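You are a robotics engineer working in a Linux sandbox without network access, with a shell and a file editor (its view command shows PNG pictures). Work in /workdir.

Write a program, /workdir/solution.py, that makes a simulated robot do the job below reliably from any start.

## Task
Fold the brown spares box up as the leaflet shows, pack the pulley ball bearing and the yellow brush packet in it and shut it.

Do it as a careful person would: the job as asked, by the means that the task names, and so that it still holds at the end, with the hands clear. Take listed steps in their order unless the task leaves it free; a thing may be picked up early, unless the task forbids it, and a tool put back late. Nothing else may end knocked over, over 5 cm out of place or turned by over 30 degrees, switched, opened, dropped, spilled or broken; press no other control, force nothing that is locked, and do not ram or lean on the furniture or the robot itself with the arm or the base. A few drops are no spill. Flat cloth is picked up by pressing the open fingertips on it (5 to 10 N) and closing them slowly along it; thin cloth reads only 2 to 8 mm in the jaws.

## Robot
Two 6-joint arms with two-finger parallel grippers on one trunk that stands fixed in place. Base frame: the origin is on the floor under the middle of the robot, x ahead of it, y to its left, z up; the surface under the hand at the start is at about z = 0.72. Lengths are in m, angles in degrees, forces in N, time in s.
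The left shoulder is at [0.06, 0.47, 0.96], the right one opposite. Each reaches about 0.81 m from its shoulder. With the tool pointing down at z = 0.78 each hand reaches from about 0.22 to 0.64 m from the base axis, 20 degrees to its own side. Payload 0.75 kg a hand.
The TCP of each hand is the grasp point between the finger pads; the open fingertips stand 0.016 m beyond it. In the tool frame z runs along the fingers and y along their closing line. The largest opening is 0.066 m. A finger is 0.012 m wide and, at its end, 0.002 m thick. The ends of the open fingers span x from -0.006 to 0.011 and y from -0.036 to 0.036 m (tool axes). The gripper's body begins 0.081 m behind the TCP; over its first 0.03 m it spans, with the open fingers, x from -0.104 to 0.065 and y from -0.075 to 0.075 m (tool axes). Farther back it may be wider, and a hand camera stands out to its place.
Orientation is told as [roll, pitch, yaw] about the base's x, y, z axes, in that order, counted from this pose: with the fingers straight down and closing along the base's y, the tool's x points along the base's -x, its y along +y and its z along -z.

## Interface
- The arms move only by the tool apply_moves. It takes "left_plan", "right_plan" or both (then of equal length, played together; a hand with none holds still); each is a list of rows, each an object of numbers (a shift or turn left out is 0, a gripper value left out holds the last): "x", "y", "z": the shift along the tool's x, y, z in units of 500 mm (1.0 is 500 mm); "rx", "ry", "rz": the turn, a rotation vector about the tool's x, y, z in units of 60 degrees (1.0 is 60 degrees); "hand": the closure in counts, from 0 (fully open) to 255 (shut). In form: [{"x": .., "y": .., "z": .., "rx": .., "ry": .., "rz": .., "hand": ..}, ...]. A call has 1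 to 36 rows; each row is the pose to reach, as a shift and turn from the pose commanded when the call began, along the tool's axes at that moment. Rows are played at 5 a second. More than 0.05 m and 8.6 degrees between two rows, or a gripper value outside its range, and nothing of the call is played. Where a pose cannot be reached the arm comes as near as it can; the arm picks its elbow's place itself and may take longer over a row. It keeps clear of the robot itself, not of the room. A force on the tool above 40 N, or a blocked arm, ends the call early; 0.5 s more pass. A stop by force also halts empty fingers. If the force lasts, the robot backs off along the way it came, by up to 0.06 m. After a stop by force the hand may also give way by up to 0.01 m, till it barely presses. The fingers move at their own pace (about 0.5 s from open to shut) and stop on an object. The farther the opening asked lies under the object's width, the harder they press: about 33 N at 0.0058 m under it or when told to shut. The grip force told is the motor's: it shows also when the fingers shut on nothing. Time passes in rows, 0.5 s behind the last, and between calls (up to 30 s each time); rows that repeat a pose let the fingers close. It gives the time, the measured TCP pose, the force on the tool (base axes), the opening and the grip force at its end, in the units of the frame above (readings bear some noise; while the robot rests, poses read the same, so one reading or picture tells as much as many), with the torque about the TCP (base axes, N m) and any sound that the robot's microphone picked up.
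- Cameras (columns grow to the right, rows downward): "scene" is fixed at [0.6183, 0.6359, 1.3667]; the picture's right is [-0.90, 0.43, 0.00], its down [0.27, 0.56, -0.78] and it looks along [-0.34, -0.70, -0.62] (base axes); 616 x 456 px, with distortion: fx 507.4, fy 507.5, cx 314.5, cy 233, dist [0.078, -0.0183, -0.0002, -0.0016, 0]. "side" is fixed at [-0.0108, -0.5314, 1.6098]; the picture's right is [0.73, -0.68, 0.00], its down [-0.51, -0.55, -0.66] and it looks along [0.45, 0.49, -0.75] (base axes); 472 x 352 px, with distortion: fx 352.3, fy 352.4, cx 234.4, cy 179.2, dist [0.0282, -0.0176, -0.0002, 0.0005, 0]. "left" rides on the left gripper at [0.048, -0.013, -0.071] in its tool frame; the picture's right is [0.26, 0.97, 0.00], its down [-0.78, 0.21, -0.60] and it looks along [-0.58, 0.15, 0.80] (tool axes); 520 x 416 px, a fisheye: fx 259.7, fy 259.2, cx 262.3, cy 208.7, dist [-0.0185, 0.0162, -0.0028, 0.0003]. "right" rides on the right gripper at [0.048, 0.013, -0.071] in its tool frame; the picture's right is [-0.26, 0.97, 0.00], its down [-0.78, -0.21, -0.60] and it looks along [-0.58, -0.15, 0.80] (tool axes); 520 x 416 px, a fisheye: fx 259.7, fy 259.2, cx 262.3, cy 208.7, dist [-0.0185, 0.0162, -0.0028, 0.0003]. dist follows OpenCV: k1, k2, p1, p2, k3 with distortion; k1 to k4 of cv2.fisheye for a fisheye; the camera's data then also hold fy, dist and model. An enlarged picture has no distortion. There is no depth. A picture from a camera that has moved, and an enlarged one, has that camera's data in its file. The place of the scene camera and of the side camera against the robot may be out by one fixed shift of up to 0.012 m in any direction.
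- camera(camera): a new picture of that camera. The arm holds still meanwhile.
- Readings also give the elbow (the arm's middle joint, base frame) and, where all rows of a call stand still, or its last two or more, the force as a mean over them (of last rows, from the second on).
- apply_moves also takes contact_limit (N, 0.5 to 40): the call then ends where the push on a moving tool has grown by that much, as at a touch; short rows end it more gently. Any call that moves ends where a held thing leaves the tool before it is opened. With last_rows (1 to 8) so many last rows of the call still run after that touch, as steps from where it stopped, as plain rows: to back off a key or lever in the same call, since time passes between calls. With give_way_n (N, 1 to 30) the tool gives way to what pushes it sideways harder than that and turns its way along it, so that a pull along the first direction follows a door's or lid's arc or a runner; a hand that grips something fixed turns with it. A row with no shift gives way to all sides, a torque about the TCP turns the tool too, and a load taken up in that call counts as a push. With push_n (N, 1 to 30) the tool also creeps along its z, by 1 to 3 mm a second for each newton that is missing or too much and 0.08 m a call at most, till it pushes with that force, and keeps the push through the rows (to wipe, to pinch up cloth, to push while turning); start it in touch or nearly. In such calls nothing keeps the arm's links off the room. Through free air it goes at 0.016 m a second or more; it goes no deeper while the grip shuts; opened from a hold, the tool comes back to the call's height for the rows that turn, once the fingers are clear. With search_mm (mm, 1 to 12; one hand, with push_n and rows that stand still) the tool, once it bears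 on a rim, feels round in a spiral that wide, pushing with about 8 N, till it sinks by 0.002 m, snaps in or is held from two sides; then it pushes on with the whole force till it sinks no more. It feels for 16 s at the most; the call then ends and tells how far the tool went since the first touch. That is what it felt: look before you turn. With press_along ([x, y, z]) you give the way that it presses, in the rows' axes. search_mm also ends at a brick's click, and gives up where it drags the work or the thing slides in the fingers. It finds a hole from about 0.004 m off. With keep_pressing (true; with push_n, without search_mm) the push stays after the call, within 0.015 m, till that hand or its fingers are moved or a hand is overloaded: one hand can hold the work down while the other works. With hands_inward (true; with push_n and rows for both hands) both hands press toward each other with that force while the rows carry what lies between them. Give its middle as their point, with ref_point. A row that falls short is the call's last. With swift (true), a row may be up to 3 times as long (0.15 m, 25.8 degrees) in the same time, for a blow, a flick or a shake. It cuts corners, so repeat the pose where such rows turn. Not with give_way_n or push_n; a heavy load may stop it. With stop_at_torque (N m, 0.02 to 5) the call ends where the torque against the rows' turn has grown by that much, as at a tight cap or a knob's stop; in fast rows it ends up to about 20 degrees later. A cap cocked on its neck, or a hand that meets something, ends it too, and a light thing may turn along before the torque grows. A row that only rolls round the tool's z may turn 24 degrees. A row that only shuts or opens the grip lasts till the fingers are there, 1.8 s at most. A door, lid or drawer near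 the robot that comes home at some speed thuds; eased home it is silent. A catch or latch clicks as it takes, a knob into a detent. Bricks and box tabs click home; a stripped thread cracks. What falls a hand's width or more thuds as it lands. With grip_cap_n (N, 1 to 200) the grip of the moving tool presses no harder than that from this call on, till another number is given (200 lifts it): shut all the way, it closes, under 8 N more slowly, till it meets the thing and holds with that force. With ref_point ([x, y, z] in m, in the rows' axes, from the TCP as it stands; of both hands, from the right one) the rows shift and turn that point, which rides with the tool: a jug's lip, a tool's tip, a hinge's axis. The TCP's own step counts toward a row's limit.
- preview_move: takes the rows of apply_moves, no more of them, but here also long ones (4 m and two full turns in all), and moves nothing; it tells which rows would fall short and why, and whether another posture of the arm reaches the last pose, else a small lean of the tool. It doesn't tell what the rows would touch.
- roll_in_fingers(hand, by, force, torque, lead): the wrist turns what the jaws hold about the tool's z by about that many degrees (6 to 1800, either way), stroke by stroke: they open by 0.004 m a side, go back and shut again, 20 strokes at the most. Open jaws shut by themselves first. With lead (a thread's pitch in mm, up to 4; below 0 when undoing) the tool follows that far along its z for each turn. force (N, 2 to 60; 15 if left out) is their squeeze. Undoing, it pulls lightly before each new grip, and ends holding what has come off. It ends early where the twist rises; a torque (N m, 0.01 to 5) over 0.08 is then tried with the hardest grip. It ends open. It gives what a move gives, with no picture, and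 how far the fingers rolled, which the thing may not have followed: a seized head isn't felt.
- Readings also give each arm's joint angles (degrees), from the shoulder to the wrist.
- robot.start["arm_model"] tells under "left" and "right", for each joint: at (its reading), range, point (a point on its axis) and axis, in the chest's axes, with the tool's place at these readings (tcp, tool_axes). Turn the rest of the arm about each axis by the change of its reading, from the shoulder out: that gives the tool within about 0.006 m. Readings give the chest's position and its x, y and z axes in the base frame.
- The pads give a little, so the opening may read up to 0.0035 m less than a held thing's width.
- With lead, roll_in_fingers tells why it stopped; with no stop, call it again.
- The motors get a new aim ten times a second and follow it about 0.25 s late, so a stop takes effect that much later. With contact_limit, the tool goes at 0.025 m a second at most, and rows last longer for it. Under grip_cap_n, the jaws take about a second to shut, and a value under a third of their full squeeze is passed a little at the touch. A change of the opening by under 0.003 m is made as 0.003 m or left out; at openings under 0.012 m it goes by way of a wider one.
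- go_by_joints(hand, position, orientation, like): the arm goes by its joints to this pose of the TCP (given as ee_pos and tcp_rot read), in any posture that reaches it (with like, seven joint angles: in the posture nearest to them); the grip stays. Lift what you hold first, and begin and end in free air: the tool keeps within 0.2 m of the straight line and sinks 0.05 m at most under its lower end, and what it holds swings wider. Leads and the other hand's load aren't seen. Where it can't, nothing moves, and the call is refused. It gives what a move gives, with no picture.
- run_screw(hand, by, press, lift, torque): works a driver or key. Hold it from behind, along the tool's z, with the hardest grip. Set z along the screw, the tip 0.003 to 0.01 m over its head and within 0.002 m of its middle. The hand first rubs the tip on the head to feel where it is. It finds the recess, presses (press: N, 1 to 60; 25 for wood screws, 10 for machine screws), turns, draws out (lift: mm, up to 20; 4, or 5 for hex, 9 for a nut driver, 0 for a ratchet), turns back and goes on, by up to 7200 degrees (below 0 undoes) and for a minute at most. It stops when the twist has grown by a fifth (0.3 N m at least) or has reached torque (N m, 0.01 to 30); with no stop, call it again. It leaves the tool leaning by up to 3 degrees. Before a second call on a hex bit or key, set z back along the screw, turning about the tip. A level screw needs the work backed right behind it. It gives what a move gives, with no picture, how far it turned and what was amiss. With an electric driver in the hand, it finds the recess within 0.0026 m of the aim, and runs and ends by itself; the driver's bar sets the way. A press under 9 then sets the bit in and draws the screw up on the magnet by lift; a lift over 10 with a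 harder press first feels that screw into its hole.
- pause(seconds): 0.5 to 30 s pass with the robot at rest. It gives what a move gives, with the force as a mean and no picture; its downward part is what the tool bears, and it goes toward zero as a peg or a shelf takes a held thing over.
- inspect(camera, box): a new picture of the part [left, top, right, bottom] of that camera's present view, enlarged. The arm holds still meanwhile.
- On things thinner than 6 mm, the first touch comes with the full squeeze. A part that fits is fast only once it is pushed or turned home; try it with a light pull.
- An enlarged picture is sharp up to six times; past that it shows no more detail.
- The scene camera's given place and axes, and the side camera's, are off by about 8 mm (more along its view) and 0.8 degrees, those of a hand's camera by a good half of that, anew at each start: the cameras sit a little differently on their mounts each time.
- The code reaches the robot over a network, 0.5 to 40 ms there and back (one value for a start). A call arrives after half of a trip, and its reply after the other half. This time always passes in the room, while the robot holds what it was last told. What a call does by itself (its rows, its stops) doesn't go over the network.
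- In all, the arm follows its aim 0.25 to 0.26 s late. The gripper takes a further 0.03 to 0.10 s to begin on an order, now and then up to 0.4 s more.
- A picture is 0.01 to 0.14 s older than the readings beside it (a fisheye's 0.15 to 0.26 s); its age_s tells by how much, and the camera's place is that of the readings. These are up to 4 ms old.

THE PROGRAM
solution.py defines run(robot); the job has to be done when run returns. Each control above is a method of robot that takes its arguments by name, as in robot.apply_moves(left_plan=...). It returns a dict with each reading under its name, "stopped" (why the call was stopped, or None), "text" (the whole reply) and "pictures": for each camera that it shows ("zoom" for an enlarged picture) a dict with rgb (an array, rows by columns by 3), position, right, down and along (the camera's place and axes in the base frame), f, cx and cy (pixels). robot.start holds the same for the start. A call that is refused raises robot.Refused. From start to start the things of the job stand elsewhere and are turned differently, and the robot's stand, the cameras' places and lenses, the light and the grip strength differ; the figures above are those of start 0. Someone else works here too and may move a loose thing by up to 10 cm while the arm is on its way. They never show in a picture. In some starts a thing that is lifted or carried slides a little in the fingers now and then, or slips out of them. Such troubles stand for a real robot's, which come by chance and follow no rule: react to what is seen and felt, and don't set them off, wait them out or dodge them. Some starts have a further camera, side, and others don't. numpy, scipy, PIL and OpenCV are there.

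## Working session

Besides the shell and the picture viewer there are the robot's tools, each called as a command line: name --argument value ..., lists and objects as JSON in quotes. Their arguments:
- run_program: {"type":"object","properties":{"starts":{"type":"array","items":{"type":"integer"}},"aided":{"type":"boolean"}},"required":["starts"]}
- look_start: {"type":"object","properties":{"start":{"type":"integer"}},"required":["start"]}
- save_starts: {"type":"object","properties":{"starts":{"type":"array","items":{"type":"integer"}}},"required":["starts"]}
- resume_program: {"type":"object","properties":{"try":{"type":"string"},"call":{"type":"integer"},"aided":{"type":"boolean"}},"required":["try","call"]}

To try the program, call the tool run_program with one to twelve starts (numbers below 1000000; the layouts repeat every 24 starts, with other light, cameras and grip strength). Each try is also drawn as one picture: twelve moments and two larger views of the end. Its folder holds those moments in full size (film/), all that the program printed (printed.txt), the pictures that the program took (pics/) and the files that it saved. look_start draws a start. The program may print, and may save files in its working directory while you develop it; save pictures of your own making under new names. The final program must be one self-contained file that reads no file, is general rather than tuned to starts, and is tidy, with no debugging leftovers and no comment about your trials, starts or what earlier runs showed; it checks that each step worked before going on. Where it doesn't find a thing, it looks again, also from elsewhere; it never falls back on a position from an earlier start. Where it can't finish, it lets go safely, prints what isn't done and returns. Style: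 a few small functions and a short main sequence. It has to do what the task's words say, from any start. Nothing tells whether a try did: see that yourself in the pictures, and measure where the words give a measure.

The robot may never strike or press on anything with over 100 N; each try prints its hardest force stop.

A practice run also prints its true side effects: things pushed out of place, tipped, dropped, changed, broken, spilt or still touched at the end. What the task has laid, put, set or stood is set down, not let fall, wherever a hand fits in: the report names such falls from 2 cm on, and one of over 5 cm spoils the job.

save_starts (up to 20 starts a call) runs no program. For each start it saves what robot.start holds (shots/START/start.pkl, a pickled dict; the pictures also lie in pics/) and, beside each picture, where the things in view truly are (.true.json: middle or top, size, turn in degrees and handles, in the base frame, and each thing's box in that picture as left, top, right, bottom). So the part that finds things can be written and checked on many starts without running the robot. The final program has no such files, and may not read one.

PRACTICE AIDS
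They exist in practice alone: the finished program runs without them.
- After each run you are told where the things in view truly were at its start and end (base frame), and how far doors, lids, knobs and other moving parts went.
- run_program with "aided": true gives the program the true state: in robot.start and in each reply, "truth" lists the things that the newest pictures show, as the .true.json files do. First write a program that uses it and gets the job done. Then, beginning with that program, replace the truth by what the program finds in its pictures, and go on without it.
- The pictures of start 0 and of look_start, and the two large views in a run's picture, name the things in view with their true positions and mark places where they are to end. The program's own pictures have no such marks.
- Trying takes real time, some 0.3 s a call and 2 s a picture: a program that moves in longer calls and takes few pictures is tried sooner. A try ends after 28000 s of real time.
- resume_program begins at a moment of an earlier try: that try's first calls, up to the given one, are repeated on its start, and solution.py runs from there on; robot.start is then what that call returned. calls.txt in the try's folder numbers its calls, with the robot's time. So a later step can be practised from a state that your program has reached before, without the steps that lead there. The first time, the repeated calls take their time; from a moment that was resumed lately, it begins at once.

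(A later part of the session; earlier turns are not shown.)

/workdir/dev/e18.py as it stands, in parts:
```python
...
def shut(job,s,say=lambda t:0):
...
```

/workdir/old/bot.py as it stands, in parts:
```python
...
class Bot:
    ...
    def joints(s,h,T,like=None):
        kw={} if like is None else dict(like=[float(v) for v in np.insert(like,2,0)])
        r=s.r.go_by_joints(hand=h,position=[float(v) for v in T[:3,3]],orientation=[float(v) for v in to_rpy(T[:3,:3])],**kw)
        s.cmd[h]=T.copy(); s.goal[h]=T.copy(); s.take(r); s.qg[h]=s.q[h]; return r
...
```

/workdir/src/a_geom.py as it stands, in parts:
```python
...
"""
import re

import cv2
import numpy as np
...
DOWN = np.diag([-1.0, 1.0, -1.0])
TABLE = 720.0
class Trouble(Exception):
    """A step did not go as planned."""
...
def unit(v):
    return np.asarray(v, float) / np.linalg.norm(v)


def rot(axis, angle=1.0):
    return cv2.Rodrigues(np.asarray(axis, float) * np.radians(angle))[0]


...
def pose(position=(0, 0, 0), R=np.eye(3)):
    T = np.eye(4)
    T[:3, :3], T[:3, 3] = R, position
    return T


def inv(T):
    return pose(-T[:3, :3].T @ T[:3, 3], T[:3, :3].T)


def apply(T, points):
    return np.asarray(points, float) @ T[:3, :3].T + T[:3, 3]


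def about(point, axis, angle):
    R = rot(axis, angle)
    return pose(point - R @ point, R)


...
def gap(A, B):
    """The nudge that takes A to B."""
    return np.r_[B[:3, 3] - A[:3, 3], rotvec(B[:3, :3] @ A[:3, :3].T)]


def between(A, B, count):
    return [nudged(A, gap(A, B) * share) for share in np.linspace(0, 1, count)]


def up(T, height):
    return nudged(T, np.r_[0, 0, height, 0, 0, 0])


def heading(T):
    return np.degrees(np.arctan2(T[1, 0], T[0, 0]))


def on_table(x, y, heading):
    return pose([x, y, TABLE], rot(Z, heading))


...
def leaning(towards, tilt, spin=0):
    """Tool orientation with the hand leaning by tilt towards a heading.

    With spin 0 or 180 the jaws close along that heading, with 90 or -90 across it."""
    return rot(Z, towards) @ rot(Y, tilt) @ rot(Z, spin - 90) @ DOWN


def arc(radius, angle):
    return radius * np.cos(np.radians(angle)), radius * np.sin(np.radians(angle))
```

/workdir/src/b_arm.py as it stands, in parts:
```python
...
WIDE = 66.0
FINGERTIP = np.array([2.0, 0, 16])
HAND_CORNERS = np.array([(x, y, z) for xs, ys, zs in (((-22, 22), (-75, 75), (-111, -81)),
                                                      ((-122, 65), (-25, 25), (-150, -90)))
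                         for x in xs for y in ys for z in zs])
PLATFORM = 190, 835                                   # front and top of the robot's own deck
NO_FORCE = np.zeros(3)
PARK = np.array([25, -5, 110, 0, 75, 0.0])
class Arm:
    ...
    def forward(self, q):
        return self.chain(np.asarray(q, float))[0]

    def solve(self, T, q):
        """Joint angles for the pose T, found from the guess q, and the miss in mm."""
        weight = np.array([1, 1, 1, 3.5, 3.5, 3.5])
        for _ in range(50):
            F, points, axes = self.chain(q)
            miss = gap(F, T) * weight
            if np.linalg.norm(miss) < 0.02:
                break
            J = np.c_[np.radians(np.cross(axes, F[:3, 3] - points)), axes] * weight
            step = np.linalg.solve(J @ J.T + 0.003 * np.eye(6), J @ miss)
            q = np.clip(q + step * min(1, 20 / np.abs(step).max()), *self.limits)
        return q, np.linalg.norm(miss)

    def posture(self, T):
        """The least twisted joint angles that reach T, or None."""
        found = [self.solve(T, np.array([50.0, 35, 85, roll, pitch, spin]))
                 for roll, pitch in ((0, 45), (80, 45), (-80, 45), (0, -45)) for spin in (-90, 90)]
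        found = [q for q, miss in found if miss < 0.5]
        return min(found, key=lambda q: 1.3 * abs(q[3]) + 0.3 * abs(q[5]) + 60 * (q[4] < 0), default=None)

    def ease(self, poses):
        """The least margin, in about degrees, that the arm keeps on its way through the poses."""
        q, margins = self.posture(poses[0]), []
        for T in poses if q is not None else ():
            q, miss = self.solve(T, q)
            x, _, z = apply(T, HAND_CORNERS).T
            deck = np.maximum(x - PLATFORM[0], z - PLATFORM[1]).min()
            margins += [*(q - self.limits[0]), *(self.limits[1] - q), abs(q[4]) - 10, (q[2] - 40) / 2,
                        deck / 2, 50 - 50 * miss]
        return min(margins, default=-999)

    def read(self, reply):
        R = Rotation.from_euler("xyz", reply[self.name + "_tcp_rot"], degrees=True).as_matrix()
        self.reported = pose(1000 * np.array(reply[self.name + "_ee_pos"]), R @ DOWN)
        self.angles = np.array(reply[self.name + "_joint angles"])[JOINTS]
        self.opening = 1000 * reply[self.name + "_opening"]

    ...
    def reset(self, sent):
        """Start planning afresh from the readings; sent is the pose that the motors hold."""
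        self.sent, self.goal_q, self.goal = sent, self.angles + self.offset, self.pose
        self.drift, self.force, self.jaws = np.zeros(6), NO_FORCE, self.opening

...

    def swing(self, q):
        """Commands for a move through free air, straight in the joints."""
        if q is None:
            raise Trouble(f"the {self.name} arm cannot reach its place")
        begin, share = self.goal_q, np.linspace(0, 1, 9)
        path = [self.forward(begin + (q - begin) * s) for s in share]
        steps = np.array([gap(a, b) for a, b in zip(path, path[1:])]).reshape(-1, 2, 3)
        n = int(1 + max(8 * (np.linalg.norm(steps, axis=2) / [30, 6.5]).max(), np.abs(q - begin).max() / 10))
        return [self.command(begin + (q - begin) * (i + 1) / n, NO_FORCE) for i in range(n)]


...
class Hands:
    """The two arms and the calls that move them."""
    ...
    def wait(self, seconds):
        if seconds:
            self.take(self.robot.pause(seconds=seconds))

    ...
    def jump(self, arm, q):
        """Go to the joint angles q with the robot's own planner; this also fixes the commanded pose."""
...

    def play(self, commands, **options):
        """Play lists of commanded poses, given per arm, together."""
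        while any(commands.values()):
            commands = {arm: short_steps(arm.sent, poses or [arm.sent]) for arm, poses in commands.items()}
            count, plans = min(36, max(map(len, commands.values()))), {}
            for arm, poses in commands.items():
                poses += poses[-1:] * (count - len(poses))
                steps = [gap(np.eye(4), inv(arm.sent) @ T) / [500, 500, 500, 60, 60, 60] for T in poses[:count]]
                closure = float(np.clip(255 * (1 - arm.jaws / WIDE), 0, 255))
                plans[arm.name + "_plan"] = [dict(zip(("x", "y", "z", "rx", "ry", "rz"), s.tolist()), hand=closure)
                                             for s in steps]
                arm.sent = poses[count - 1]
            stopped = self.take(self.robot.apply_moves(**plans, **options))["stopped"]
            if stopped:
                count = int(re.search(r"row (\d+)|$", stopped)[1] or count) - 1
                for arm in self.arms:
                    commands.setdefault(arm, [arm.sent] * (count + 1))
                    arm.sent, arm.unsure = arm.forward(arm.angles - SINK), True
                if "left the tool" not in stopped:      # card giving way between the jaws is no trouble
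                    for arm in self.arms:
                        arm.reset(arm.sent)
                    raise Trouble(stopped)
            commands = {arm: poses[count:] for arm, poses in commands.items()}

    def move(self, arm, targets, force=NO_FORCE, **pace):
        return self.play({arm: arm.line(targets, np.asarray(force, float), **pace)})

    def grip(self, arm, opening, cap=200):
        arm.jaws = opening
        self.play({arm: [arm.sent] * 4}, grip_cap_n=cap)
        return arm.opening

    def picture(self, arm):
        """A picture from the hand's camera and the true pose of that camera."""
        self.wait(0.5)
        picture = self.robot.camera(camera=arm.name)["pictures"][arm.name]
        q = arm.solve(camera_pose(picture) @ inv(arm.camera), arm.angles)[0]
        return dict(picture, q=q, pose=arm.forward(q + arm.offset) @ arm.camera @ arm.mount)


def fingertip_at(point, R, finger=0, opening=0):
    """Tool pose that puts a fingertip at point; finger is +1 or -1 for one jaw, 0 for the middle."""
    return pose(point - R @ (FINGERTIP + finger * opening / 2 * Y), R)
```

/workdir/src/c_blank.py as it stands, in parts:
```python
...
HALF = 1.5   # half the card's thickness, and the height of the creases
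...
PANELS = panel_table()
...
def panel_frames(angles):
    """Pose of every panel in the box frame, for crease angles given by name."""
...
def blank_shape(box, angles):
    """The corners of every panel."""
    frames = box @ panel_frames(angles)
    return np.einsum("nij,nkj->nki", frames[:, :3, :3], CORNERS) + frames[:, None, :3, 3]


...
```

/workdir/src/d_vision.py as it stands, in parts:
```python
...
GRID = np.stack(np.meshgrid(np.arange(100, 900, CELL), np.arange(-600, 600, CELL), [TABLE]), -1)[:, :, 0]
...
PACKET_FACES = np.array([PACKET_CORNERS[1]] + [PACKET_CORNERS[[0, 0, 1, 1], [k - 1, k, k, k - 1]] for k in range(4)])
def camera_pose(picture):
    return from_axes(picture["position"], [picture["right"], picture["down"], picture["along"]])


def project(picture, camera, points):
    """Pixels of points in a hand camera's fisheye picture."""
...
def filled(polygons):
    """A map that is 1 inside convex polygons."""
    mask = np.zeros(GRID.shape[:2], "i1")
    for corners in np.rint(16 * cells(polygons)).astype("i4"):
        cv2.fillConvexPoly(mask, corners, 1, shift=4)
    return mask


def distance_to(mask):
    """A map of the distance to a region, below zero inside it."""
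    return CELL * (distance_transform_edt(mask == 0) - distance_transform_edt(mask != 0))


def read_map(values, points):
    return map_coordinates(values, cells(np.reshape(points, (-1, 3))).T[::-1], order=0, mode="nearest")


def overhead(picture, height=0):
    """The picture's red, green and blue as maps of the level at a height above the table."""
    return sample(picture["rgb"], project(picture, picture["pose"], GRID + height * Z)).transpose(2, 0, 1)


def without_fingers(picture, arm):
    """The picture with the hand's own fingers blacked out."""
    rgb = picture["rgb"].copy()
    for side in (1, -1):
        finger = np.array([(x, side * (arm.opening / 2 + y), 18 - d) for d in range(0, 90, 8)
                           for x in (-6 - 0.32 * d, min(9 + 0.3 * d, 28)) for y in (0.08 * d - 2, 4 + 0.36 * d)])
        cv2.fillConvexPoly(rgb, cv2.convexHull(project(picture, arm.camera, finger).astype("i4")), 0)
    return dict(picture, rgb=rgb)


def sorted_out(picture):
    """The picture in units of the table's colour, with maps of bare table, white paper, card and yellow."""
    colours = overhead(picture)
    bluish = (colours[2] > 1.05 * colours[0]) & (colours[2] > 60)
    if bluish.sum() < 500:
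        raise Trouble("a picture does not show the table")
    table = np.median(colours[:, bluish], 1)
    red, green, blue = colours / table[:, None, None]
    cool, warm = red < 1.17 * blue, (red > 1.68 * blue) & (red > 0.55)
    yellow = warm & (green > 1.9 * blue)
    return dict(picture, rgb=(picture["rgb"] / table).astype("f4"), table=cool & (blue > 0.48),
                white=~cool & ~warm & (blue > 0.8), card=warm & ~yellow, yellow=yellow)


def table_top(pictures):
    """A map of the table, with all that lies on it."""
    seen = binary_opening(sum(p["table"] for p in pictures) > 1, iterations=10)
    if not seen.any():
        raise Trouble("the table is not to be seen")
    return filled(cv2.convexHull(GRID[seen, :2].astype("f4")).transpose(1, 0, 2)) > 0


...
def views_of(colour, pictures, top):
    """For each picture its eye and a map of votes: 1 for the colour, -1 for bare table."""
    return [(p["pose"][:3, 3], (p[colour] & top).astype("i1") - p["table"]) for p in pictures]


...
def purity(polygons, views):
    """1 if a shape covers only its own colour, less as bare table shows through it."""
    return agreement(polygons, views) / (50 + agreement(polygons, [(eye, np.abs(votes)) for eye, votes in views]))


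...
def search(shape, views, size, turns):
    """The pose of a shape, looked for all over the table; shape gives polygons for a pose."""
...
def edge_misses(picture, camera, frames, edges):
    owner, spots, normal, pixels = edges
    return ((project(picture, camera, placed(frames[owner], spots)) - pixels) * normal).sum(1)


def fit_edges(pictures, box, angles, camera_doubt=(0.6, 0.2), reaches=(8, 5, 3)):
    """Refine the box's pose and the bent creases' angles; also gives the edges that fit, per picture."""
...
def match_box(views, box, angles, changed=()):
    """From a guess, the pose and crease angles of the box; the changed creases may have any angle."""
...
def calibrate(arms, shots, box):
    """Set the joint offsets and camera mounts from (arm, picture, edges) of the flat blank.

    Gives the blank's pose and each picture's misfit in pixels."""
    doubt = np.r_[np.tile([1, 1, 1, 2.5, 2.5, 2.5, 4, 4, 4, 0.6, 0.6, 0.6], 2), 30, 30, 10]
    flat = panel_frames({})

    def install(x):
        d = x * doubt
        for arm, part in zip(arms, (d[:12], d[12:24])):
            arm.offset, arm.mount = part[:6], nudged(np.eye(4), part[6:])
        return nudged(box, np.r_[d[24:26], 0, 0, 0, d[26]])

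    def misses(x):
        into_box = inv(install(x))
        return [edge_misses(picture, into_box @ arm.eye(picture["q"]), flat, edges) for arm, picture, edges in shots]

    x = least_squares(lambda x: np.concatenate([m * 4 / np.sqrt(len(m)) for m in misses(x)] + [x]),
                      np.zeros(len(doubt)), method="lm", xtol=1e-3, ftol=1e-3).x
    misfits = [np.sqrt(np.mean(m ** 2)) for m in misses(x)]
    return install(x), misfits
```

```bash
cd /workdir && python3 - <<'E'
p='/workdir/src/a_geom.py'; s=open(p).read()
s=s.replace("import re\n","import re\nfrom collections import namedtuple\n")
s=s.replace("def on_table(x, y, heading):\n    return pose([x, y, TABLE], rot(Z, heading))","def on_table(x, y, turn=0):\n    return pose([x, y, TABLE], rot(Z, turn))")
s=s.replace("def heading(T):",'''def apart(A, B):
    """The distance between two poses, seen from above."""
    return np.linalg.norm((A - B)[:2, 3])


def heading(T):''')
open(p,'w').write(s)

p='/workdir/src/b_arm.py'; s=open(p).read()
s=s.replace('''    def solve(self, T, q):''','''    def eye(self, readings):
        """The true pose of the hand's camera."""
        return self.forward(readings + self.offset) @ self.camera @ self.mount

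    def solve(self, T, q):''')
s=s.replace('''    def ease(self, poses):
        """The least margin, in about degrees, that the arm keeps on its way through the poses."""''','''    def ease(self, poses, room):
        """The least margin, in about degrees, that the arm keeps on its way through the poses.

        room is a map of the distance to whatever stands on the table."""''')
s=s.replace('''            x, _, z = apply(T, HAND_CORNERS).T
            deck = np.maximum(x - PLATFORM[0], z - PLATFORM[1]).min()
            margins += [*(q - self.limits[0]), *(self.limits[1] - q), abs(q[4]) - 10, (q[2] - 40) / 2,
                        deck / 2, 50 - 50 * miss]''','''            x, _, z = (corners := apply(T, HAND_CORNERS)).T
            deck = np.maximum(x - PLATFORM[0], z - PLATFORM[1]).min()
            clear = (read_map(room, corners) + 0.2 * (z - TABLE)).min()
            margins += [*(q - self.limits[0]), *(self.limits[1] - q), abs(q[4]) - 10, (q[2] - 40) / 2,
                        deck / 2, clear / 3, 50 - 50 * miss]''')
s=s.replace('''    def swing(self, q):
        """Commands for a move through free air, straight in the joints."""
        if q is None:
            raise Trouble(f"the {self.name} arm cannot reach its place")
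''','''    def raised(self, q, height):
        """Joint angles like q, but with the tool at least at a height above the table."""
        T = self.forward(q)
        return self.solve(up(T, max(0, TABLE + height - T[2, 3])), q)[0]

    def swing(self, q):
        """Commands for a move through free air, straight in the joints."""
''')
s=s.replace('''        n = int(1 + max(8 *''','''        n = int(0.99 + max(8 *''')
a=s.index('        """A picture from the hand\'s camera and the true pose')
b=s.index('def fingertip_at')
s=s[:a]+'''        """A picture from the hand's camera, with the joint readings that go with it."""
        self.wait(0.5)
        picture = self.robot.camera(camera=arm.name)["pictures"][arm.name]
        readings = arm.solve(camera_pose(picture) @ inv(arm.camera), arm.angles)[0]
        return dict(without_fingers(picture, arm), arm=arm, readings=readings)

    def back_off(self):
        """Let go and draw both hands back from whatever they touch."""
        for arm in self.arms:
            arm.reset(arm.sent)
            arm.jaws = min(WIDE, arm.opening + 20)
        for way in (lambda T: T, lambda T: up(T @ pose(-25 * Z), 10), lambda T: up(T, 40)):
            try:
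                self.play({arm: 2 * [arm.sent] + arm.swing(arm.solve(way(arm.goal), arm.goal_q)[0])
                           for arm in self.arms})
            except (Trouble, self.robot.Refused) as trouble:
                print("While backing off:", trouble)


'''+s[b:]
open(p,'w').write(s)

p='/workdir/src/d_vision.py'; s=open(p).read()
s=s.replace("project(picture, arm.camera, finger)","project(picture, arm.camera @ arm.mount, finger)")
s=s.replace('''    colours = overhead(picture)
''','''    picture = dict(picture, pose=picture["arm"].eye(picture["readings"]))
    colours = overhead(picture)
''')
s=s.replace("from (arm, picture, edges) of the flat blank","from pictures of the flat blank and their edges")
s=s.replace('''[edge_misses(picture, into_box @ arm.eye(picture["q"]), flat, edges) for arm, picture, edges in shots]''','''[edge_misses(p, into_box @ p["arm"].eye(p["readings"]), flat, edges) for p, edges in shots]''')
open(p,'w').write(s)
E
cat > src/e_job.py <<'E'
# ---------------------------------------------------------------- what is known of the job

Thing = namedtuple("Thing", "name sight width grips slot")     # grips: turns of the hand that can hold it
BEARING = Thing("bearing", sight_bearing, 52, range(0, 360, 45), (8, 32))
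PACKET = Thing("packet", sight_packet, 38, (0, 180), (8, -32))
CLEARLY = 0.55
CALIBRATION_VIEWS = np.array([[47, 23, 111, 59, 20, -99], [58, 57, 45, -28, 64, -103], [44, 54, 49, 49, 87, 9],
                              [40, 20, 106, 22, 76, 30], [43, 23, 114, 69, 32, 91], [62, 55, 45, -26, 78, 124],
                              [67, 31, 97, -67, 45, 16]], float)
LOOKOUTS = [(300, 260), (300, -260), (430, 300), (430, -300), (320, 60), (320, -60)]


class Job:
    """The hands, the table, and what was last seen of the box and of the things to pack."""

    def __init__(self, robot):
        self.hands = Hands(robot)
        self.top = self.room = self.box = None
        self.angles, self.things, self.locked = {}, {}, False

    def arrive(self, goals, jaws=()):
        """Swing the hands over the box and down to their goals; a hand with no goal goes to rest."""
        hands, height = self.hands, max(135, self.height() + 55)
        ends = {arm: arm.posture(goals[arm]) if arm in goals else PARK for arm in hands.arms}
        if any(q is None for q in ends.values()):
            raise Trouble("a hand cannot reach its place")
        for arm in hands.arms:
            if arm.unsure:
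                hands.jump(arm, arm.raised(arm.goal_q, height))
        hands.play({arm: arm.swing(arm.raised(arm.goal_q, height)) for arm in hands.arms})
        for arm, opening in zip(goals, jaws):
            arm.jaws = opening
        hands.play({arm: arm.swing(arm.raised(q, height)) + arm.swing(q) for arm, q in ends.items()})

    def height(self):
        return blank_shape(np.eye(4), self.angles)[..., 2].max()

    def easiest(self, options):
        """Of options (arm, poses, ...), the one that its arm runs through with most to spare."""
        margins = [arm.ease(poses, self.room) for arm, poses, *_ in options]
        if max(margins) < 0:
            raise Trouble("no hand can get there")
        return options[int(np.argmax(margins))]

    def view(self, spots, height=190):
        """Pictures from above spots of the table, given per arm."""
        height = max(height, self.height() + 60)
        self.arrive({arm: pose([x, y, TABLE + height], DOWN) for arm, (x, y) in spots.items()}, (WIDE, WIDE))
        return [sorted_out(self.hands.picture(arm)) for arm in spots]

    def survey(self):
        """Look at the flat blank from many sides: this calibrates the arms and maps the table."""
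        hands, raw = self.hands, []
        for arm in hands.arms:
            hands.jump(arm, PARK)
            arm.jaws = WIDE
        for arm in hands.arms:
            for q in CALIBRATION_VIEWS:
                hands.play({arm: arm.swing(q)})
                raw.append(hands.picture(arm))
            hands.play({arm: arm.swing(PARK)})
        box = calibrate_on_blank(hands.arms, [sorted_out(p) for p in raw])
        for arm in hands.arms:
            arm.reset(arm.sent)
        pictures = [sorted_out(p) for p in raw]
        self.box, self.top = box, table_top(pictures)
        standing = sum(1 * p["white"] - p["table"] for p in pictures) > 0
        self.room = distance_to(binary_opening(standing & self.top, iterations=6))
        for thing in (BEARING, PACKET):
            self.spot(thing, pictures) or self.find(thing)

    def look(self, changed=()):
        """See where the box is and how its creases stand; the changed ones may have any angle."""
        angles = {**dict.fromkeys(changed, 0), **self.angles}
        x, y = np.clip(blank_shape(self.box, angles).mean((0, 1))[:2], (300, -60), (385, 75))
        for back, spread, height in ((10, 115, 190), (40, 170, 250)):
            pictures = self.view({arm: (x - back, y + arm.side * spread) for arm in self.hands.arms}, height)
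            views = views_of("card", pictures, self.top)
            box, now = match_box(views, self.box, angles, changed)
            if purity(blank_shape(box, now), views) < 0.96:
                box = search(lambda T: blank_shape(T, angles), views, 300, range(0, 360, 30))
                box, now = match_box(views, box, angles, list(angles))
            box, now, edges = fit_edges(pictures, box, now)
            if purity(blank_shape(box, now), views) > 0.93 and sum(len(e[0]) for e in edges) > 40:
                self.box, self.angles = box, now
                return
        raise Trouble("the box is not to be seen")

    def spot(self, thing, pictures):
        """Note where a thing lies, if one of the pictures shows it clearly."""
        clarity, T = max((thing.sight(p, self.top) for p in pictures), key=lambda sight: sight[0])
        if clarity > CLEARLY:
            before = heading(self.things.get(thing, T))
            self.things[thing] = on_table(*T[:2, 3], before + (heading(T) - before + 90) % 180 - 90)
        return clarity > CLEARLY

    def find(self, thing):
        """Look for a thing where it should be, then all over the table."""
        expected = [self.things[thing][:2, 3] - (15, 0)] if thing in self.things else []
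        for x, y in expected + LOOKOUTS:
            arm = self.hands.left if y > 0 else self.hands.right
            if self.spot(thing, self.view({arm: (np.clip(x, 270, 430), y)})):
                return
        raise Trouble(f"the {thing.name} is not to be seen")


def calibrate_on_blank(arms, pictures):
    """Calibrate the arms from pictures of the flat blank, and give its pose."""
    views, shots = views_of("card", pictures, table_top(pictures)), []
    box = search(lambda T: blank_shape(T, {}), views, 300, range(0, 360, 30))
    for picture, view in zip(pictures, views):
        seeming = match_box([view], box, {})[0]
        [edges] = fit_edges([picture], seeming, {}, camera_doubt=(12, 4), reaches=(16, 10, 6, 3))[2]
        if len(edges[0]) > 40 and purity(blank_shape(seeming, {}), [view]) > 0.85:
            shots.append((picture, edges))
    while all(sum(p["arm"] is arm for p, _ in shots) >= 4 for arm in arms):
        box, misfits = calibrate(arms, shots, box)
        if max(misfits) < 1.5:
            return box
        del shots[np.argmax(misfits)]
    raise Trouble("the flat blank is not to be seen")


E
cat > src/f_card.py <<'E'
# ---------------------------------------------------------------- handling the card

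# crease: (u, v, outward heading); width: from there to the free edge; hold: (u, v, lean) of the other hand;
# bend: how far it is bent so that it springs back to rest; dwell: seconds for the crease to set
Fold = namedtuple("Fold", "worker spin lean crease width hold bend dwell rest")
FOLDS = {"left side": Fold("left", 0, 40, (0, 81.5, 90), 39.1, (0, 0, 40), 142, 8, 87),
         "right side": Fold("right", 180, 40, (0, -81.5, -90), 39.1, (0, 0, 40), 142, 8, 87),
         "front": Fold("right", 180, 40, (-61.5, 0, 180), 82.5, (10, 0, 40), 105, 3, 39),
         "flap": Fold("left", 0, 25, (213.5, 5, 0), 31, (124, -25, 28), 100, 0, 49),
         "left wing": Fold("left", 0, 25, (168, 77, 90), 31.6, (160, -20, 32), 154, 8, 97),
         "right wing": Fold("right", 0, 25, (168, -77, -90), 31.6, (160, 40, 30), 154, 8, 97)}
WALL = 39.1
LID = 112.9
EAR_BEND = 150


def pressing_pose(box, point, towards, lean):
    """Shut fingertips on flat card at a point of the box, the hand leaning towards a heading."""
    height = 2.5 + 7 * np.sin(np.radians(lean))
    return fingertip_at(apply(box, [*point, height]), leaning(towards, lean, 90))


def press(hands, poses, force):
    hands.play({arm: arm.line(up(T, 8)) + arm.line(T, step=3) + arm.line(T, -force * Z, least=3)
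                for arm, T in poses.items()})


def let_go(hands, *arms):
    hands.play({arm: arm.line(T := arm.goal, least=2) + arm.line(up(T, 6), step=3) + arm.line(up(T, 50))
                for arm in arms})


def pinch(hands, arm, grasp):
    """Go down over upright card and shut the fingers on it."""
    hands.move(arm, grasp, step=10)
    hands.grip(arm, 0)
    check_pinch(arm)


def check_pinch(arm):
    if not 0.6 < arm.opening < 6:
        raise Trouble(f"the {arm.name} hand has no hold of the card")


class Stroke:
    """One fingertip moving in the upright plane across a crease: x outwards from the crease, z up."""

    def __init__(self, hands, arm, frame, spin, lean, opening, outer=True):
        self.hands, self.arm, self.frame, self.lean, self.opening = hands, arm, frame, lean, opening
        self.R, self.finger = leaning(0, lean, spin), 1 if (spin == 0) == outer else -1

    def at(self, x, z):
        return self.frame @ fingertip_at(np.array([x, 0, z]), self.R, self.finger, self.opening)

    def tip(self):
        return apply(inv(self.frame) @ self.arm.pose, FINGERTIP + self.finger * self.opening / 2 * Y)[::2]

    def line(self, x, z, fx=0, fz=0, **pace):
        return self.arm.line(self.at(x, z), self.frame[:3, :3] @ [fx, 0, fz], **pace)

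    def go(self, *steps, **pace):
        """Each step is (x, z) or (x, z, force along x, force along z); a pressing other hand braces against it."""
        holder = self.hands.other(self.arm)
        commands = {self.arm: [], holder: []}
        for step in steps:
            commands[self.arm] += (rows := self.line(*step, **pace))
            brace = holder.force[2] * Z - self.arm.force * (0.5, 0.5, 0) * (holder.force[2] < 0)
            commands[holder] += holder.line(holder.goal, brace, least=len(rows))
        self.hands.play(commands)

    def rub_up(self, width, radius, end):
        """Press on the cut edge of card that lies on the table and take it up along an arc to the angle end.

        Its crease then keeps enough of a bend for a finger to get under it. Tells whether the edge came along."""
        self.go((width + 5, 10))
        self.go((width + 4, 0), (width + 4, 0, 0, -4), step=3, least=2)
        table = self.tip()[1]
        self.go((width, table, -8, -3), least=5)
        pivot, lift = self.tip() - (radius, 0), 0
        for angle in np.arange(6, end + 14, 6.2):
            aim = np.add(arc(radius, angle), (pivot[0], table))
            push = min(8 / np.cos(np.radians(angle)), 10 if angle < 45 else 8.5)
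            self.go((*aim, *np.add(arc(-push, angle), arc(lift, angle + 90))), least=3)
            x, z = self.tip() - pivot
            if np.hypot(x, z) < radius - 5 or np.degrees(np.arctan2(z, x)) > end:
                break
            lift += np.clip((0.7 if angle < 45 else 0.15) * np.dot(aim - self.tip(), arc(1, angle + 90)), -2, 2)
        here = self.tip()
        self.go(here + (0, 1), here + arc(10, angle) + (0, 2), (width + 12, here[1] + 8), least=2)
        return z > 0.75 * arc(radius, end)[1]

    def push_over(self, width, end, dwell):
        """From behind a panel's raised edge, bend it to the angle end and keep it there while the crease sets."""
        def behind(angle):
            x, z = np.subtract(arc(width, angle), arc(9, max(90 - self.lean, angle))) + arc(HALF, angle - 90)
            return x, max(z + HALF, 6 if angle < 90 else 0)

        angles = np.linspace(800 / width, end, int(end * width / 250))
        self.arm.jaws = self.opening
        self.go((width + 12, 22), least=3)
        self.go((width + 3, 6), step=5)
        self.go(*[(*behind(a), *np.add(arc(min(4, 150 / width), a + 90), arc(-3 * (a < 55), a))) for a in angles])
        self.hands.wait(dwell)
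        self.go(*[behind(a) for a in angles[::-2] if a > 30], (width + 10, 25), (width + 20, 70))


def fold_panel(job, name):
    """Hold the blank down with one hand; with the other, lift a panel's edge and bend the panel over."""
    hands, fold, angle = job.hands, FOLDS[name], job.angles.get(name, 0)
    worker = getattr(hands, fold.worker)
    holder = hands.other(worker)
    frame = job.box @ pose([*fold.crease[:2], 0], rot(Z, fold.crease[2]))
    steep = Stroke(hands, worker, frame, fold.spin, 15, 40)
    held = pressing_pose(job.box, fold.hold[:2], heading(frame) + 180, fold.hold[2])
    job.arrive({holder: up(held, 55), worker: steep.at(fold.width + 20, 60)}, (0, steep.opening))
    press(hands, {holder: held}, 20)
    radius, end = (fold.width - WALL, 68) if name == "front" else (fold.width, 35)
    if angle < 14 and not any(steep.rub_up(fold.width, radius, end) for _ in range(3)):
        raise Trouble(f"the edge of the {name} does not come up")
    bend = min(168, fold.bend + (fold.rest - angle) / 0.6) if angle > fold.rest - 20 else fold.bend
    Stroke(hands, worker, frame, fold.spin, fold.lean, 50).push_over(fold.width, bend, fold.dwell)
    let_go(hands, holder)
    job.angles[name] = fold.rest


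def fold_ear(job, ear):
    """Pinch an ear of a raised side and turn it about its crease."""
    def on_panel(name, angles):
        return job.box @ panel_frames(angles)[list(PANELS).index(name)]

    hands, (side, (u, _), *_) = job.hands, PANELS[ear]
    worker, holder = (hands.left, hands.right) if u > 0 else (hands.right, hands.left)
    turns, options = np.linspace(job.angles[ear], EAR_BEND, 26), []
    for spin in (0, 180):
        point = np.array([u + 34 * np.sign(u), PANELS[side][1][1], 26])
        grasp = inv(on_panel(side, {side: 90})) @ job.box @ fingertip_at(point, leaning(90, 0, spin))
        options.append((worker, [on_panel(ear, {side: 86, ear: a}) @ grasp for a in turns]))
    path = job.easiest(options)[1]
    held = pressing_pose(job.box, (-85 * np.sign(u), 0), 90 * holder.side, 35)
    job.arrive({holder: up(held, 55), worker: up(path[0], 45)}, (0, 36))
    press(hands, {holder: held}, 12)
    pinch(hands, worker, path[0])
    hands.move(worker, path, turn=7.5)
    check_pinch(worker)
    hands.wait(10)
    hands.move(worker, [T for T, a in zip(path, turns) if a > 85][::-1], turn=7.5)
    hands.grip(worker, 24)
    let_go(hands, worker, holder)
    job.angles[ear] = 89


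def roll_wall(job, _):
    """Roll the inner wall over the ears with one finger, squeeze it home and rock it till its tabs click in."""
    hands, worker, holder = job.hands, job.hands.right, job.hands.left
    stroke = Stroke(hands, worker, job.box @ pose([-61.5, 0, 0], rot(Z, 180)), 180, 0, 50, outer=False)
    held = pressing_pose(job.box, (45, 0), heading(job.box), 40)
    job.arrive({holder: up(held, 55), worker: stroke.at(85, 100)}, (0, stroke.opening))
    press(hands, {holder: held}, 15)
    stroke.go((85, 40), step=10)
    clicks = hands.clicks
    stroke.go((40, 56, -3, 0), (15, 64, -4, 0), (-5, 66, -4, 0), (-20, 62, -4, -2), (-33, 52, -3, -3),
              (-37, 42, -1, -4), (-37, 31, 0, -4), (-33, 21, 0, -3), step=5)
    for opening, z in ((36, 19), (28, 13), (22, 10), (16, 8), (12, 8)):
        worker.jaws, stroke.opening = opening * (opening > 12), opening
        stroke.go((2 - opening, z), least=5)
    squeezing, foot = worker.goal, apply(stroke.frame, [-4, 0, 8])
    for rock in (8, -6, 11, -9, 14):
        hands.move(worker, [about(foot, stroke.frame[:3, 1], rock) @ squeezing, squeezing], turn=2)
        if hands.clicks >= clicks + 2:
            break
    job.locked = hands.clicks > clicks or job.locked and worker.opening < 11.5
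    hands.grip(worker, 30)
    let_go(hands, worker, holder)
    job.angles.update(front=89, rim=80, inner=99)


def slide_blank(job, goal):
    """Slide the flat blank under the fingertips of both hands."""
    hands, turn = job.hands, np.clip(gap(job.box, goal)[5], -85, 85)
    goal = on_table(*goal[:2, 3], heading(job.box) + turn)
    across = np.array(arc(103, 90 - heading(job.box) - turn / 2))
    paths = {arm: [pressing_pose(B, (20, 0) + arm.side * across, 90 * arm.side, 25) for B in between(job.box, goal, 30)]
             for arm in hands.arms}
    job.arrive({arm: up(path[0], 40) for arm, path in paths.items()}, (0, 0))
    press(hands, {arm: path[0] for arm, path in paths.items()}, 8)
    hands.play({arm: [row for a, b in zip(path, path[1:]) for row in arm.line(b, 5 * unit(gap(a, b)[:3]) - 8 * Z)]
                for arm, path in paths.items()})
    let_go(hands, *hands.arms)
    job.box = goal


def shift_box(job, goal):
    """Slide the box by one of its raised sides."""
    hands, options = job.hands, []
    for side, v in (("left side", 82), ("right side", -82)):
        for lean in (0, 18, -18) if job.angles.get(side, 0) > 70 else ():
            for spin in (90, -90):
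                grasp = fingertip_at(np.array([lean, v, 22]), leaning(0, lean, spin))
                options += [(arm, [B @ grasp for B in between(job.box, goal, 5)]) for arm in hands.arms]
    arm, path = job.easiest(options)
    job.arrive({arm: up(path[0], 45)}, [36])
    pinch(hands, arm, path[0])
    hands.move(arm, path, step=10, turn=4)
    hands.grip(arm, 30)
    let_go(hands, arm)
    job.box = goal


def bring_box(job, place):
    for _ in range(3):
        if apart(job.box, place) < 18 and abs(gap(job.box, place)[5]) < 7:
            return
        has_side = max(job.angles.get(side, 0) for side in ("left side", "right side")) > 70
        (shift_box if has_side else slide_blank)(job, place)
        job.look()


E
cat > src/g_lid.py <<'E'
# ---------------------------------------------------------------- the lid
# Points are (outwards, up) from the crease between floor and back wall.

def on_lid(back, lid, along, out):
    return np.add(arc(WALL, back), arc(along, back + lid)) + arc(out, back + lid - 90) + (0, HALF)


def on_flap(lid, flap, along, out):
    return on_lid(90, lid, LID, 0) + arc(along, 90 + lid + flap) + arc(out, lid + flap)


def hold_tray(job, left_goal):
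    """Bring the open left hand to a pose, and hold the tray down by its right side with the other."""
    hands = job.hands
    grasp = job.box @ fingertip_at(np.array([-30, -82, 27]), leaning(180, 40, 90))
    job.arrive({hands.right: up(grasp, 50), hands.left: left_goal}, (30, WIDE))
    pinch(hands, hands.right, grasp)
    hands.move(hands.right, grasp, -12 * Z, least=3)


def release_tray(hands):
    grasp = hands.right.goal
    hands.move(hands.right, grasp, least=2)
    hands.grip(hands.right, 24)
    hands.move(hands.right, grasp @ pose(-60 * Z), step=10)


def raise_lid(job, _):
    """Lift the lid by its leaning flap, far enough for it to keep standing off the table."""
    hands = job.hands
    stroke = Stroke(hands, hands.left, job.box @ pose([61.5, 0, 0]), 0, 40, WIDE)
    hold_tray(job, stroke.at(190, 70))
    stroke.go((180, 20), (168, 8), (160, 8), step=6)
    stroke.go(*[(*on_lid(back, lid, 115, 4), *arc(1.5, back + lid + 80))
                for back, lid in ((3, 2), (8, 6), (18, 12), (34, 20), (50, 28), (66, 36), (80, 42))], step=8)
    hands.wait(1)
    stroke.go(on_lid(60, 32, 115, 4), on_lid(45, 22, 115, 4), on_lid(36, 16, 135, 20), step=10)
    release_tray(hands)
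    job.angles.update(back=30, lid=23)


def claw_lid(job, frame):
    """Push the lid over with the left hand's upper finger till its lower one backs the upright back wall."""
    def clear_of_table(back, lid, out):
        along = next((s for s in range(56, 112, 4) if on_lid(back, lid, s, out)[1] > 56), 112)
        return on_lid(back, lid, along, out)

    back, lid = job.angles["back"], job.angles["lid"]
    stroke = Stroke(job.hands, job.hands.left, frame, 0, 40, WIDE, outer=False)
    hold_tray(job, stroke.at(*on_lid(back, lid, 150, 30)))
    stroke.go(on_lid(back, lid, 110, 30), clear_of_table(back, lid, 15), step=12)
    early = [(back + 4, lid + 2), (max(66, back + 8), min(lid + 6, 42)), (82, min(lid + 10, 42)), (90, 34), (90, 42)]
    for back, lid in early:
        stroke.go((*clear_of_table(back, lid, 3.5), *arc(3, back + lid + 85)), step=6)
    release_tray(job.hands)
    for lid in (50, 58):
        stroke.go((*on_lid(90, lid, 56, 3.5), *arc(2.5, 175 + lid)), step=6)


def shut_lid(job, _):
    """Close the lid with the left hand while the right one squeezes the flap in behind the front wall."""
    def claw(lid):
        """The left hand's lower finger, with the hand tilted so that the upper one keeps the lid at this angle."""
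        c, s = arc(1, lid)
        return Stroke(hands, hands.left, frame, 0, np.degrees(np.arccos((3 * c - 13.6 * s - 2.5) / WIDE)) - lid, WIDE)

    hands, frame, flap = job.hands, job.box @ pose([61.5, 0, 0]), np.clip(job.angles["flap"], 40, 75)
    left, right, backing = hands.left, hands.right, (3, 27)
    claw_lid(job, frame)
    hook = Stroke(hands, right, frame, 0, -35, 0)
    hands.move(right, right.goal @ pose(-60 * Z))
    right.jaws = 0
    hands.move(right, [hook.at(-170, 125), hook.at(*on_flap(58, flap, 26, 25))])
    hands.play({right: hook.line(*on_flap(58, flap, 22, 3), step=6), left: claw(58).line(*backing, -2, -1)})
    extra = 0
    for lid, flap in ((60, flap + 13), (64, max(78, flap + 15)), (68, 92), (71, 102), (73, 102), (76, 100)):
        point = on_flap(lid, flap, 22 if lid < 74 else 19, 3)
        for _ in range(2):
            fx, fz = arc((flap - 30) / 11 / np.sin(np.radians(flap)) + extra, lid - 90)
            hands.play({right: hook.line(*point, fx, fz, least=4), left: claw(lid).line(*backing, -fx, -2, least=4)})
            short = point[0] - backing[0] - (hook.tip() - claw(lid).tip())[0]
            extra += np.clip(short / 4, -1.5, 1.5)
            if abs(short) < 2:
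                break
    hands.play({right: right.line([hook.at(*point + (-4, 2)), hook.at(*point + (-30, 30))], least=3),
                left: claw(80).line(*backing, -1, -5, least=4)})
    for lid, force in ((85, 7), (89, 9), (92, 12)):
        hands.play({left: claw(lid).line(*backing, -1, -force, least=4)})
        if apply(left.pose, FINGERTIP - WIDE / 2 * Y)[2] < TABLE + WALL + 3.5:
            break
    hands.wait(3)
    hands.play({left: left.line(left.goal, least=3) + claw(lid).line(9, 35, step=3) + claw(lid).line(12, 90)})
    job.angles.update(back=88, lid=92, flap=86)


E
cat > src/h_things.py <<'E'
# ---------------------------------------------------------------- the things to pack

GRIP_HEIGHT = 5      # of the fingertips above a held thing's foot
OVER_WALLS = 49


def carry_path(job, thing, goal):
    """Poses of a thing on its way to a goal: close above the table, and higher only where it must be."""
    tall = [apply(T, PACKET_FACES[:1]) for other, T in job.things.items() if other != thing]
    room = distance_to(sum(filled(polygons) for polygons in tall + [blank_shape(job.box, {})] * job.locked))
    begin = job.things[thing]
    path = [up(T, TABLE - T[2, 3] + (OVER_WALLS if read_map(room, T[:3, 3]) < 65 else 9))
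            for T in between(begin, goal, 2 + int(apart(begin, goal) / 15))]
    return [up(begin, 5), *path, up(goal, 8)]


def carry(job, thing, goal):
    """Pick a thing up and set it down at a goal, turned whichever way suits the arm."""
    hands, seen = job.hands, job.things[thing]
    options = []
    for lean in (0, 20, -20):
        for grip in thing.grips:
            hold = fingertip_at(GRIP_HEIGHT * Z, leaning(grip, lean, 90))
            for turn in (0, 50, -50) if thing is PACKET else (0,):
                end = pose(goal, rot(Z, heading(seen) + turn))
                poses = [T @ hold for T in (up(seen, 70), *between(seen, end, 3))]
                options += [(arm, poses, hold, end) for arm in hands.arms if arm.side * seen[1, 3] > -120]
    arm, poses, hold, end = job.easiest(options)
    job.arrive({arm: poses[0]}, [WIDE])
    if not job.spot(thing, [sorted_out(hands.picture(arm))]) or apart(seen, job.things[thing]) > 25:
        raise Trouble(f"the {thing.name} is no longer where it was")
    hands.move(arm, [up(job.things[thing], 35) @ hold, job.things[thing] @ hold], step=10)
    hands.grip(arm, 0, cap=20)
    for poses, step in ((carry_path(job, thing, end), 15), ([end], 3)):
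        if abs(arm.opening - thing.width) > 6:
            raise Trouble(f"the {thing.name} is not in the hand")
        hands.move(arm, [T @ hold for T in poses], step=step, carrying=True)
    hands.grip(arm, min(WIDE, arm.opening + 12))
    let_go(hands, arm)
    job.things[thing] = end


def work_room(job):
    """A map of the distance to all the table that the blank will pass over."""
    places = [job.box] + [step.place for step in STEPS if step.place is not None]
    return distance_to(sum(filled(blank_shape(B, {})) > 0 for a, b in zip(places, places[1:]) for B in between(a, b, 8)))


def is_aside(job, thing):
    return read_map(work_room(job), job.things[thing][:3, 3]) > 90


def set_aside(job, thing):
    """Put a thing on the nearest free spot that the folding does not need."""
    free = (work_room(job) > 110) & (distance_to(job.top) < -50) & (job.room > 90) & (abs(GRID[..., 0] - 420) < 140)
    for other, T in job.things.items():
        free &= other == thing or np.linalg.norm(GRID - T[:3, 3], axis=2) > 110
    if not free.any():
        raise Trouble("there is no free spot on the table")
    carry(job, thing, GRID[free][np.linalg.norm(GRID[free] - job.things[thing][:3, 3], axis=1).argmin()])


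def is_packed(job, thing):
    u, v, _ = (inv(job.box) @ job.things[thing])[:3, 3]
    return -14 < u < 34 and abs(v) < 46


def pack(job, thing):
    carry(job, thing, apply(job.box, [*thing.slot, 2]))


E
cat > src/i_main.py <<'E'
# ---------------------------------------------------------------- the job

def is_folded(job, name):
    return job.angles.get(name, 0) > {"flap": 32, "left wing": 89, "right wing": 89}.get(name, 79)


def is_bent(job, _):
    """The front wall's free edge stands high enough to be rolled over."""
    return blank_shape(np.eye(4), job.angles)[list(PANELS).index("inner"), :, 2].max() > 48


def is_rolled(job, _):
    return job.locked and job.angles["front"] > 78 and job.angles["rim"] + job.angles["inner"] > 140


def is_raised(job, _):
    return job.angles.get("back", 0) + job.angles.get("lid", 0) > 38


def is_shut(job, _):
    return job.angles["back"] > 78 and job.angles["back"] + job.angles["lid"] > 171


# place: where the box stands for the step; creases: those that the step may move
Step = namedtuple("Step", "what place act done subject creases", defaults=[()])
SIDES_PLACE, EARS_PLACE, FRONT_PLACE = on_table(320, 10, 0), on_table(385, 0, 90), on_table(335, 20, 90)
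FLAP_PLACE, WINGS_PLACE, LID_PLACE = on_table(335, -25, 85), on_table(275, 80, -12), on_table(305, 0, 80)
STEPS = [
    *[Step(f"set the {thing.name} aside", None, set_aside, is_aside, thing) for thing in (BEARING, PACKET)],
    *[Step(f"fold up the {s} side", SIDES_PLACE, fold_panel, is_folded, f"{s} side",
           (f"{s} side", f"{s} front ear", f"{s} back ear")) for s in ("left", "right")],
    *[Step(f"fold in the {s} {end} ear", place, fold_ear, is_folded, f"{s} {end} ear", (f"{s} {end} ear",))
      for s, place in (("left", EARS_PLACE), ("right", FRONT_PLACE)) for end in ("front", "back")],
    Step("fold up the front wall", FRONT_PLACE, fold_panel, is_bent, "front", ("front", "rim", "inner")),
    Step("roll the inner wall in", FRONT_PLACE, roll_wall, is_rolled, "inner", ("front", "rim", "inner")),
    Step("fold up the flap", FLAP_PLACE, fold_panel, is_folded, "flap", ("flap",)),
    *[Step(f"fold up the {s} wing", WINGS_PLACE, fold_panel, is_folded, f"{s} wing", (f"{s} wing",))
      for s in ("right", "left")],
    *[Step(f"pack the {thing.name}", WINGS_PLACE, pack, is_packed, thing) for thing in (BEARING, PACKET)],
    Step("raise the lid", LID_PLACE, raise_lid, is_raised, "lid", ("back", "lid")),
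    Step("shut the lid", LID_PLACE, shut_lid, is_shut, "lid", ("back", "lid", "flap"))]


def tried(job, action):
    """Whether an action ran to its end; if not, the hands have backed off."""
    try:
        action()
        return True
    except (Trouble, job.hands.robot.Refused) as trouble:
        print("Trouble:", trouble)
        job.hands.back_off()
        return False


def accomplish(job, step):
    """Do a step and look at what came of it, again if need be; tells whether it is done."""
    def act():
        if step.place is not None:
            bring_box(job, step.place)
        step.act(job, step.subject)

    def check():
        if step.place is not None:
            job.look(step.creases)
        if isinstance(step.subject, Thing):
            job.find(step.subject)

    for _ in range(5):
        if step.done(job, step.subject):
            return True
        tried(job, act)
        if not (tried(job, check) or tried(job, check)):
            return False
    return step.done(job, step.subject)


def run(robot):
    job, todo = Job(robot), list(STEPS)
    if tried(job, job.survey) or tried(job, job.survey):
        while todo and accomplish(job, todo[0]):
            del todo[0]
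    tried(job, lambda: job.arrive({}))
    print("Not done: " + ", ".join(step.what for step in todo) if todo else "The box is folded, packed and shut.")
E
python3 - <<'E'
p='/workdir/src/b_arm.py'; s=open(p).read()
s=s.replace("def play(self, commands, **options):","def play(self, commands, carrying=False, **options):")
s=s.replace('''if "left the tool" not in stopped:      # card giving way between the jaws is no trouble''','''if carrying or "left the tool" not in stopped:     # card may give way between the jaws''')
s=s.replace('''    def move(self, arm, targets, force=NO_FORCE, **pace):
        return self.play({arm: arm.line(targets, np.asarray(force, float), **pace)})''','''    def move(self, arm, targets, force=NO_FORCE, carrying=False, **pace):
        self.play({arm: arm.line(targets, force, **pace)}, carrying)''')
s=s.replace('''        self.play({arm: [arm.sent] * 4}, grip_cap_n=cap)
        return arm.opening''','''        self.play({arm: [arm.sent] * 4}, grip_cap_n=cap)''')
open(p,'w').write(s)
E
cat src/*.py | wc; cat src/*.py > /tmp/s.py; python3 /tmp/s.py; awk 'length>120' /tmp/s.py
```

```text
   1270    7732   59822
    return distance_to(sum(filled(blank_shape(B, {})) > 0 for a, b in zip(places, places[1:]) for B in between(a, b, 8)))
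```

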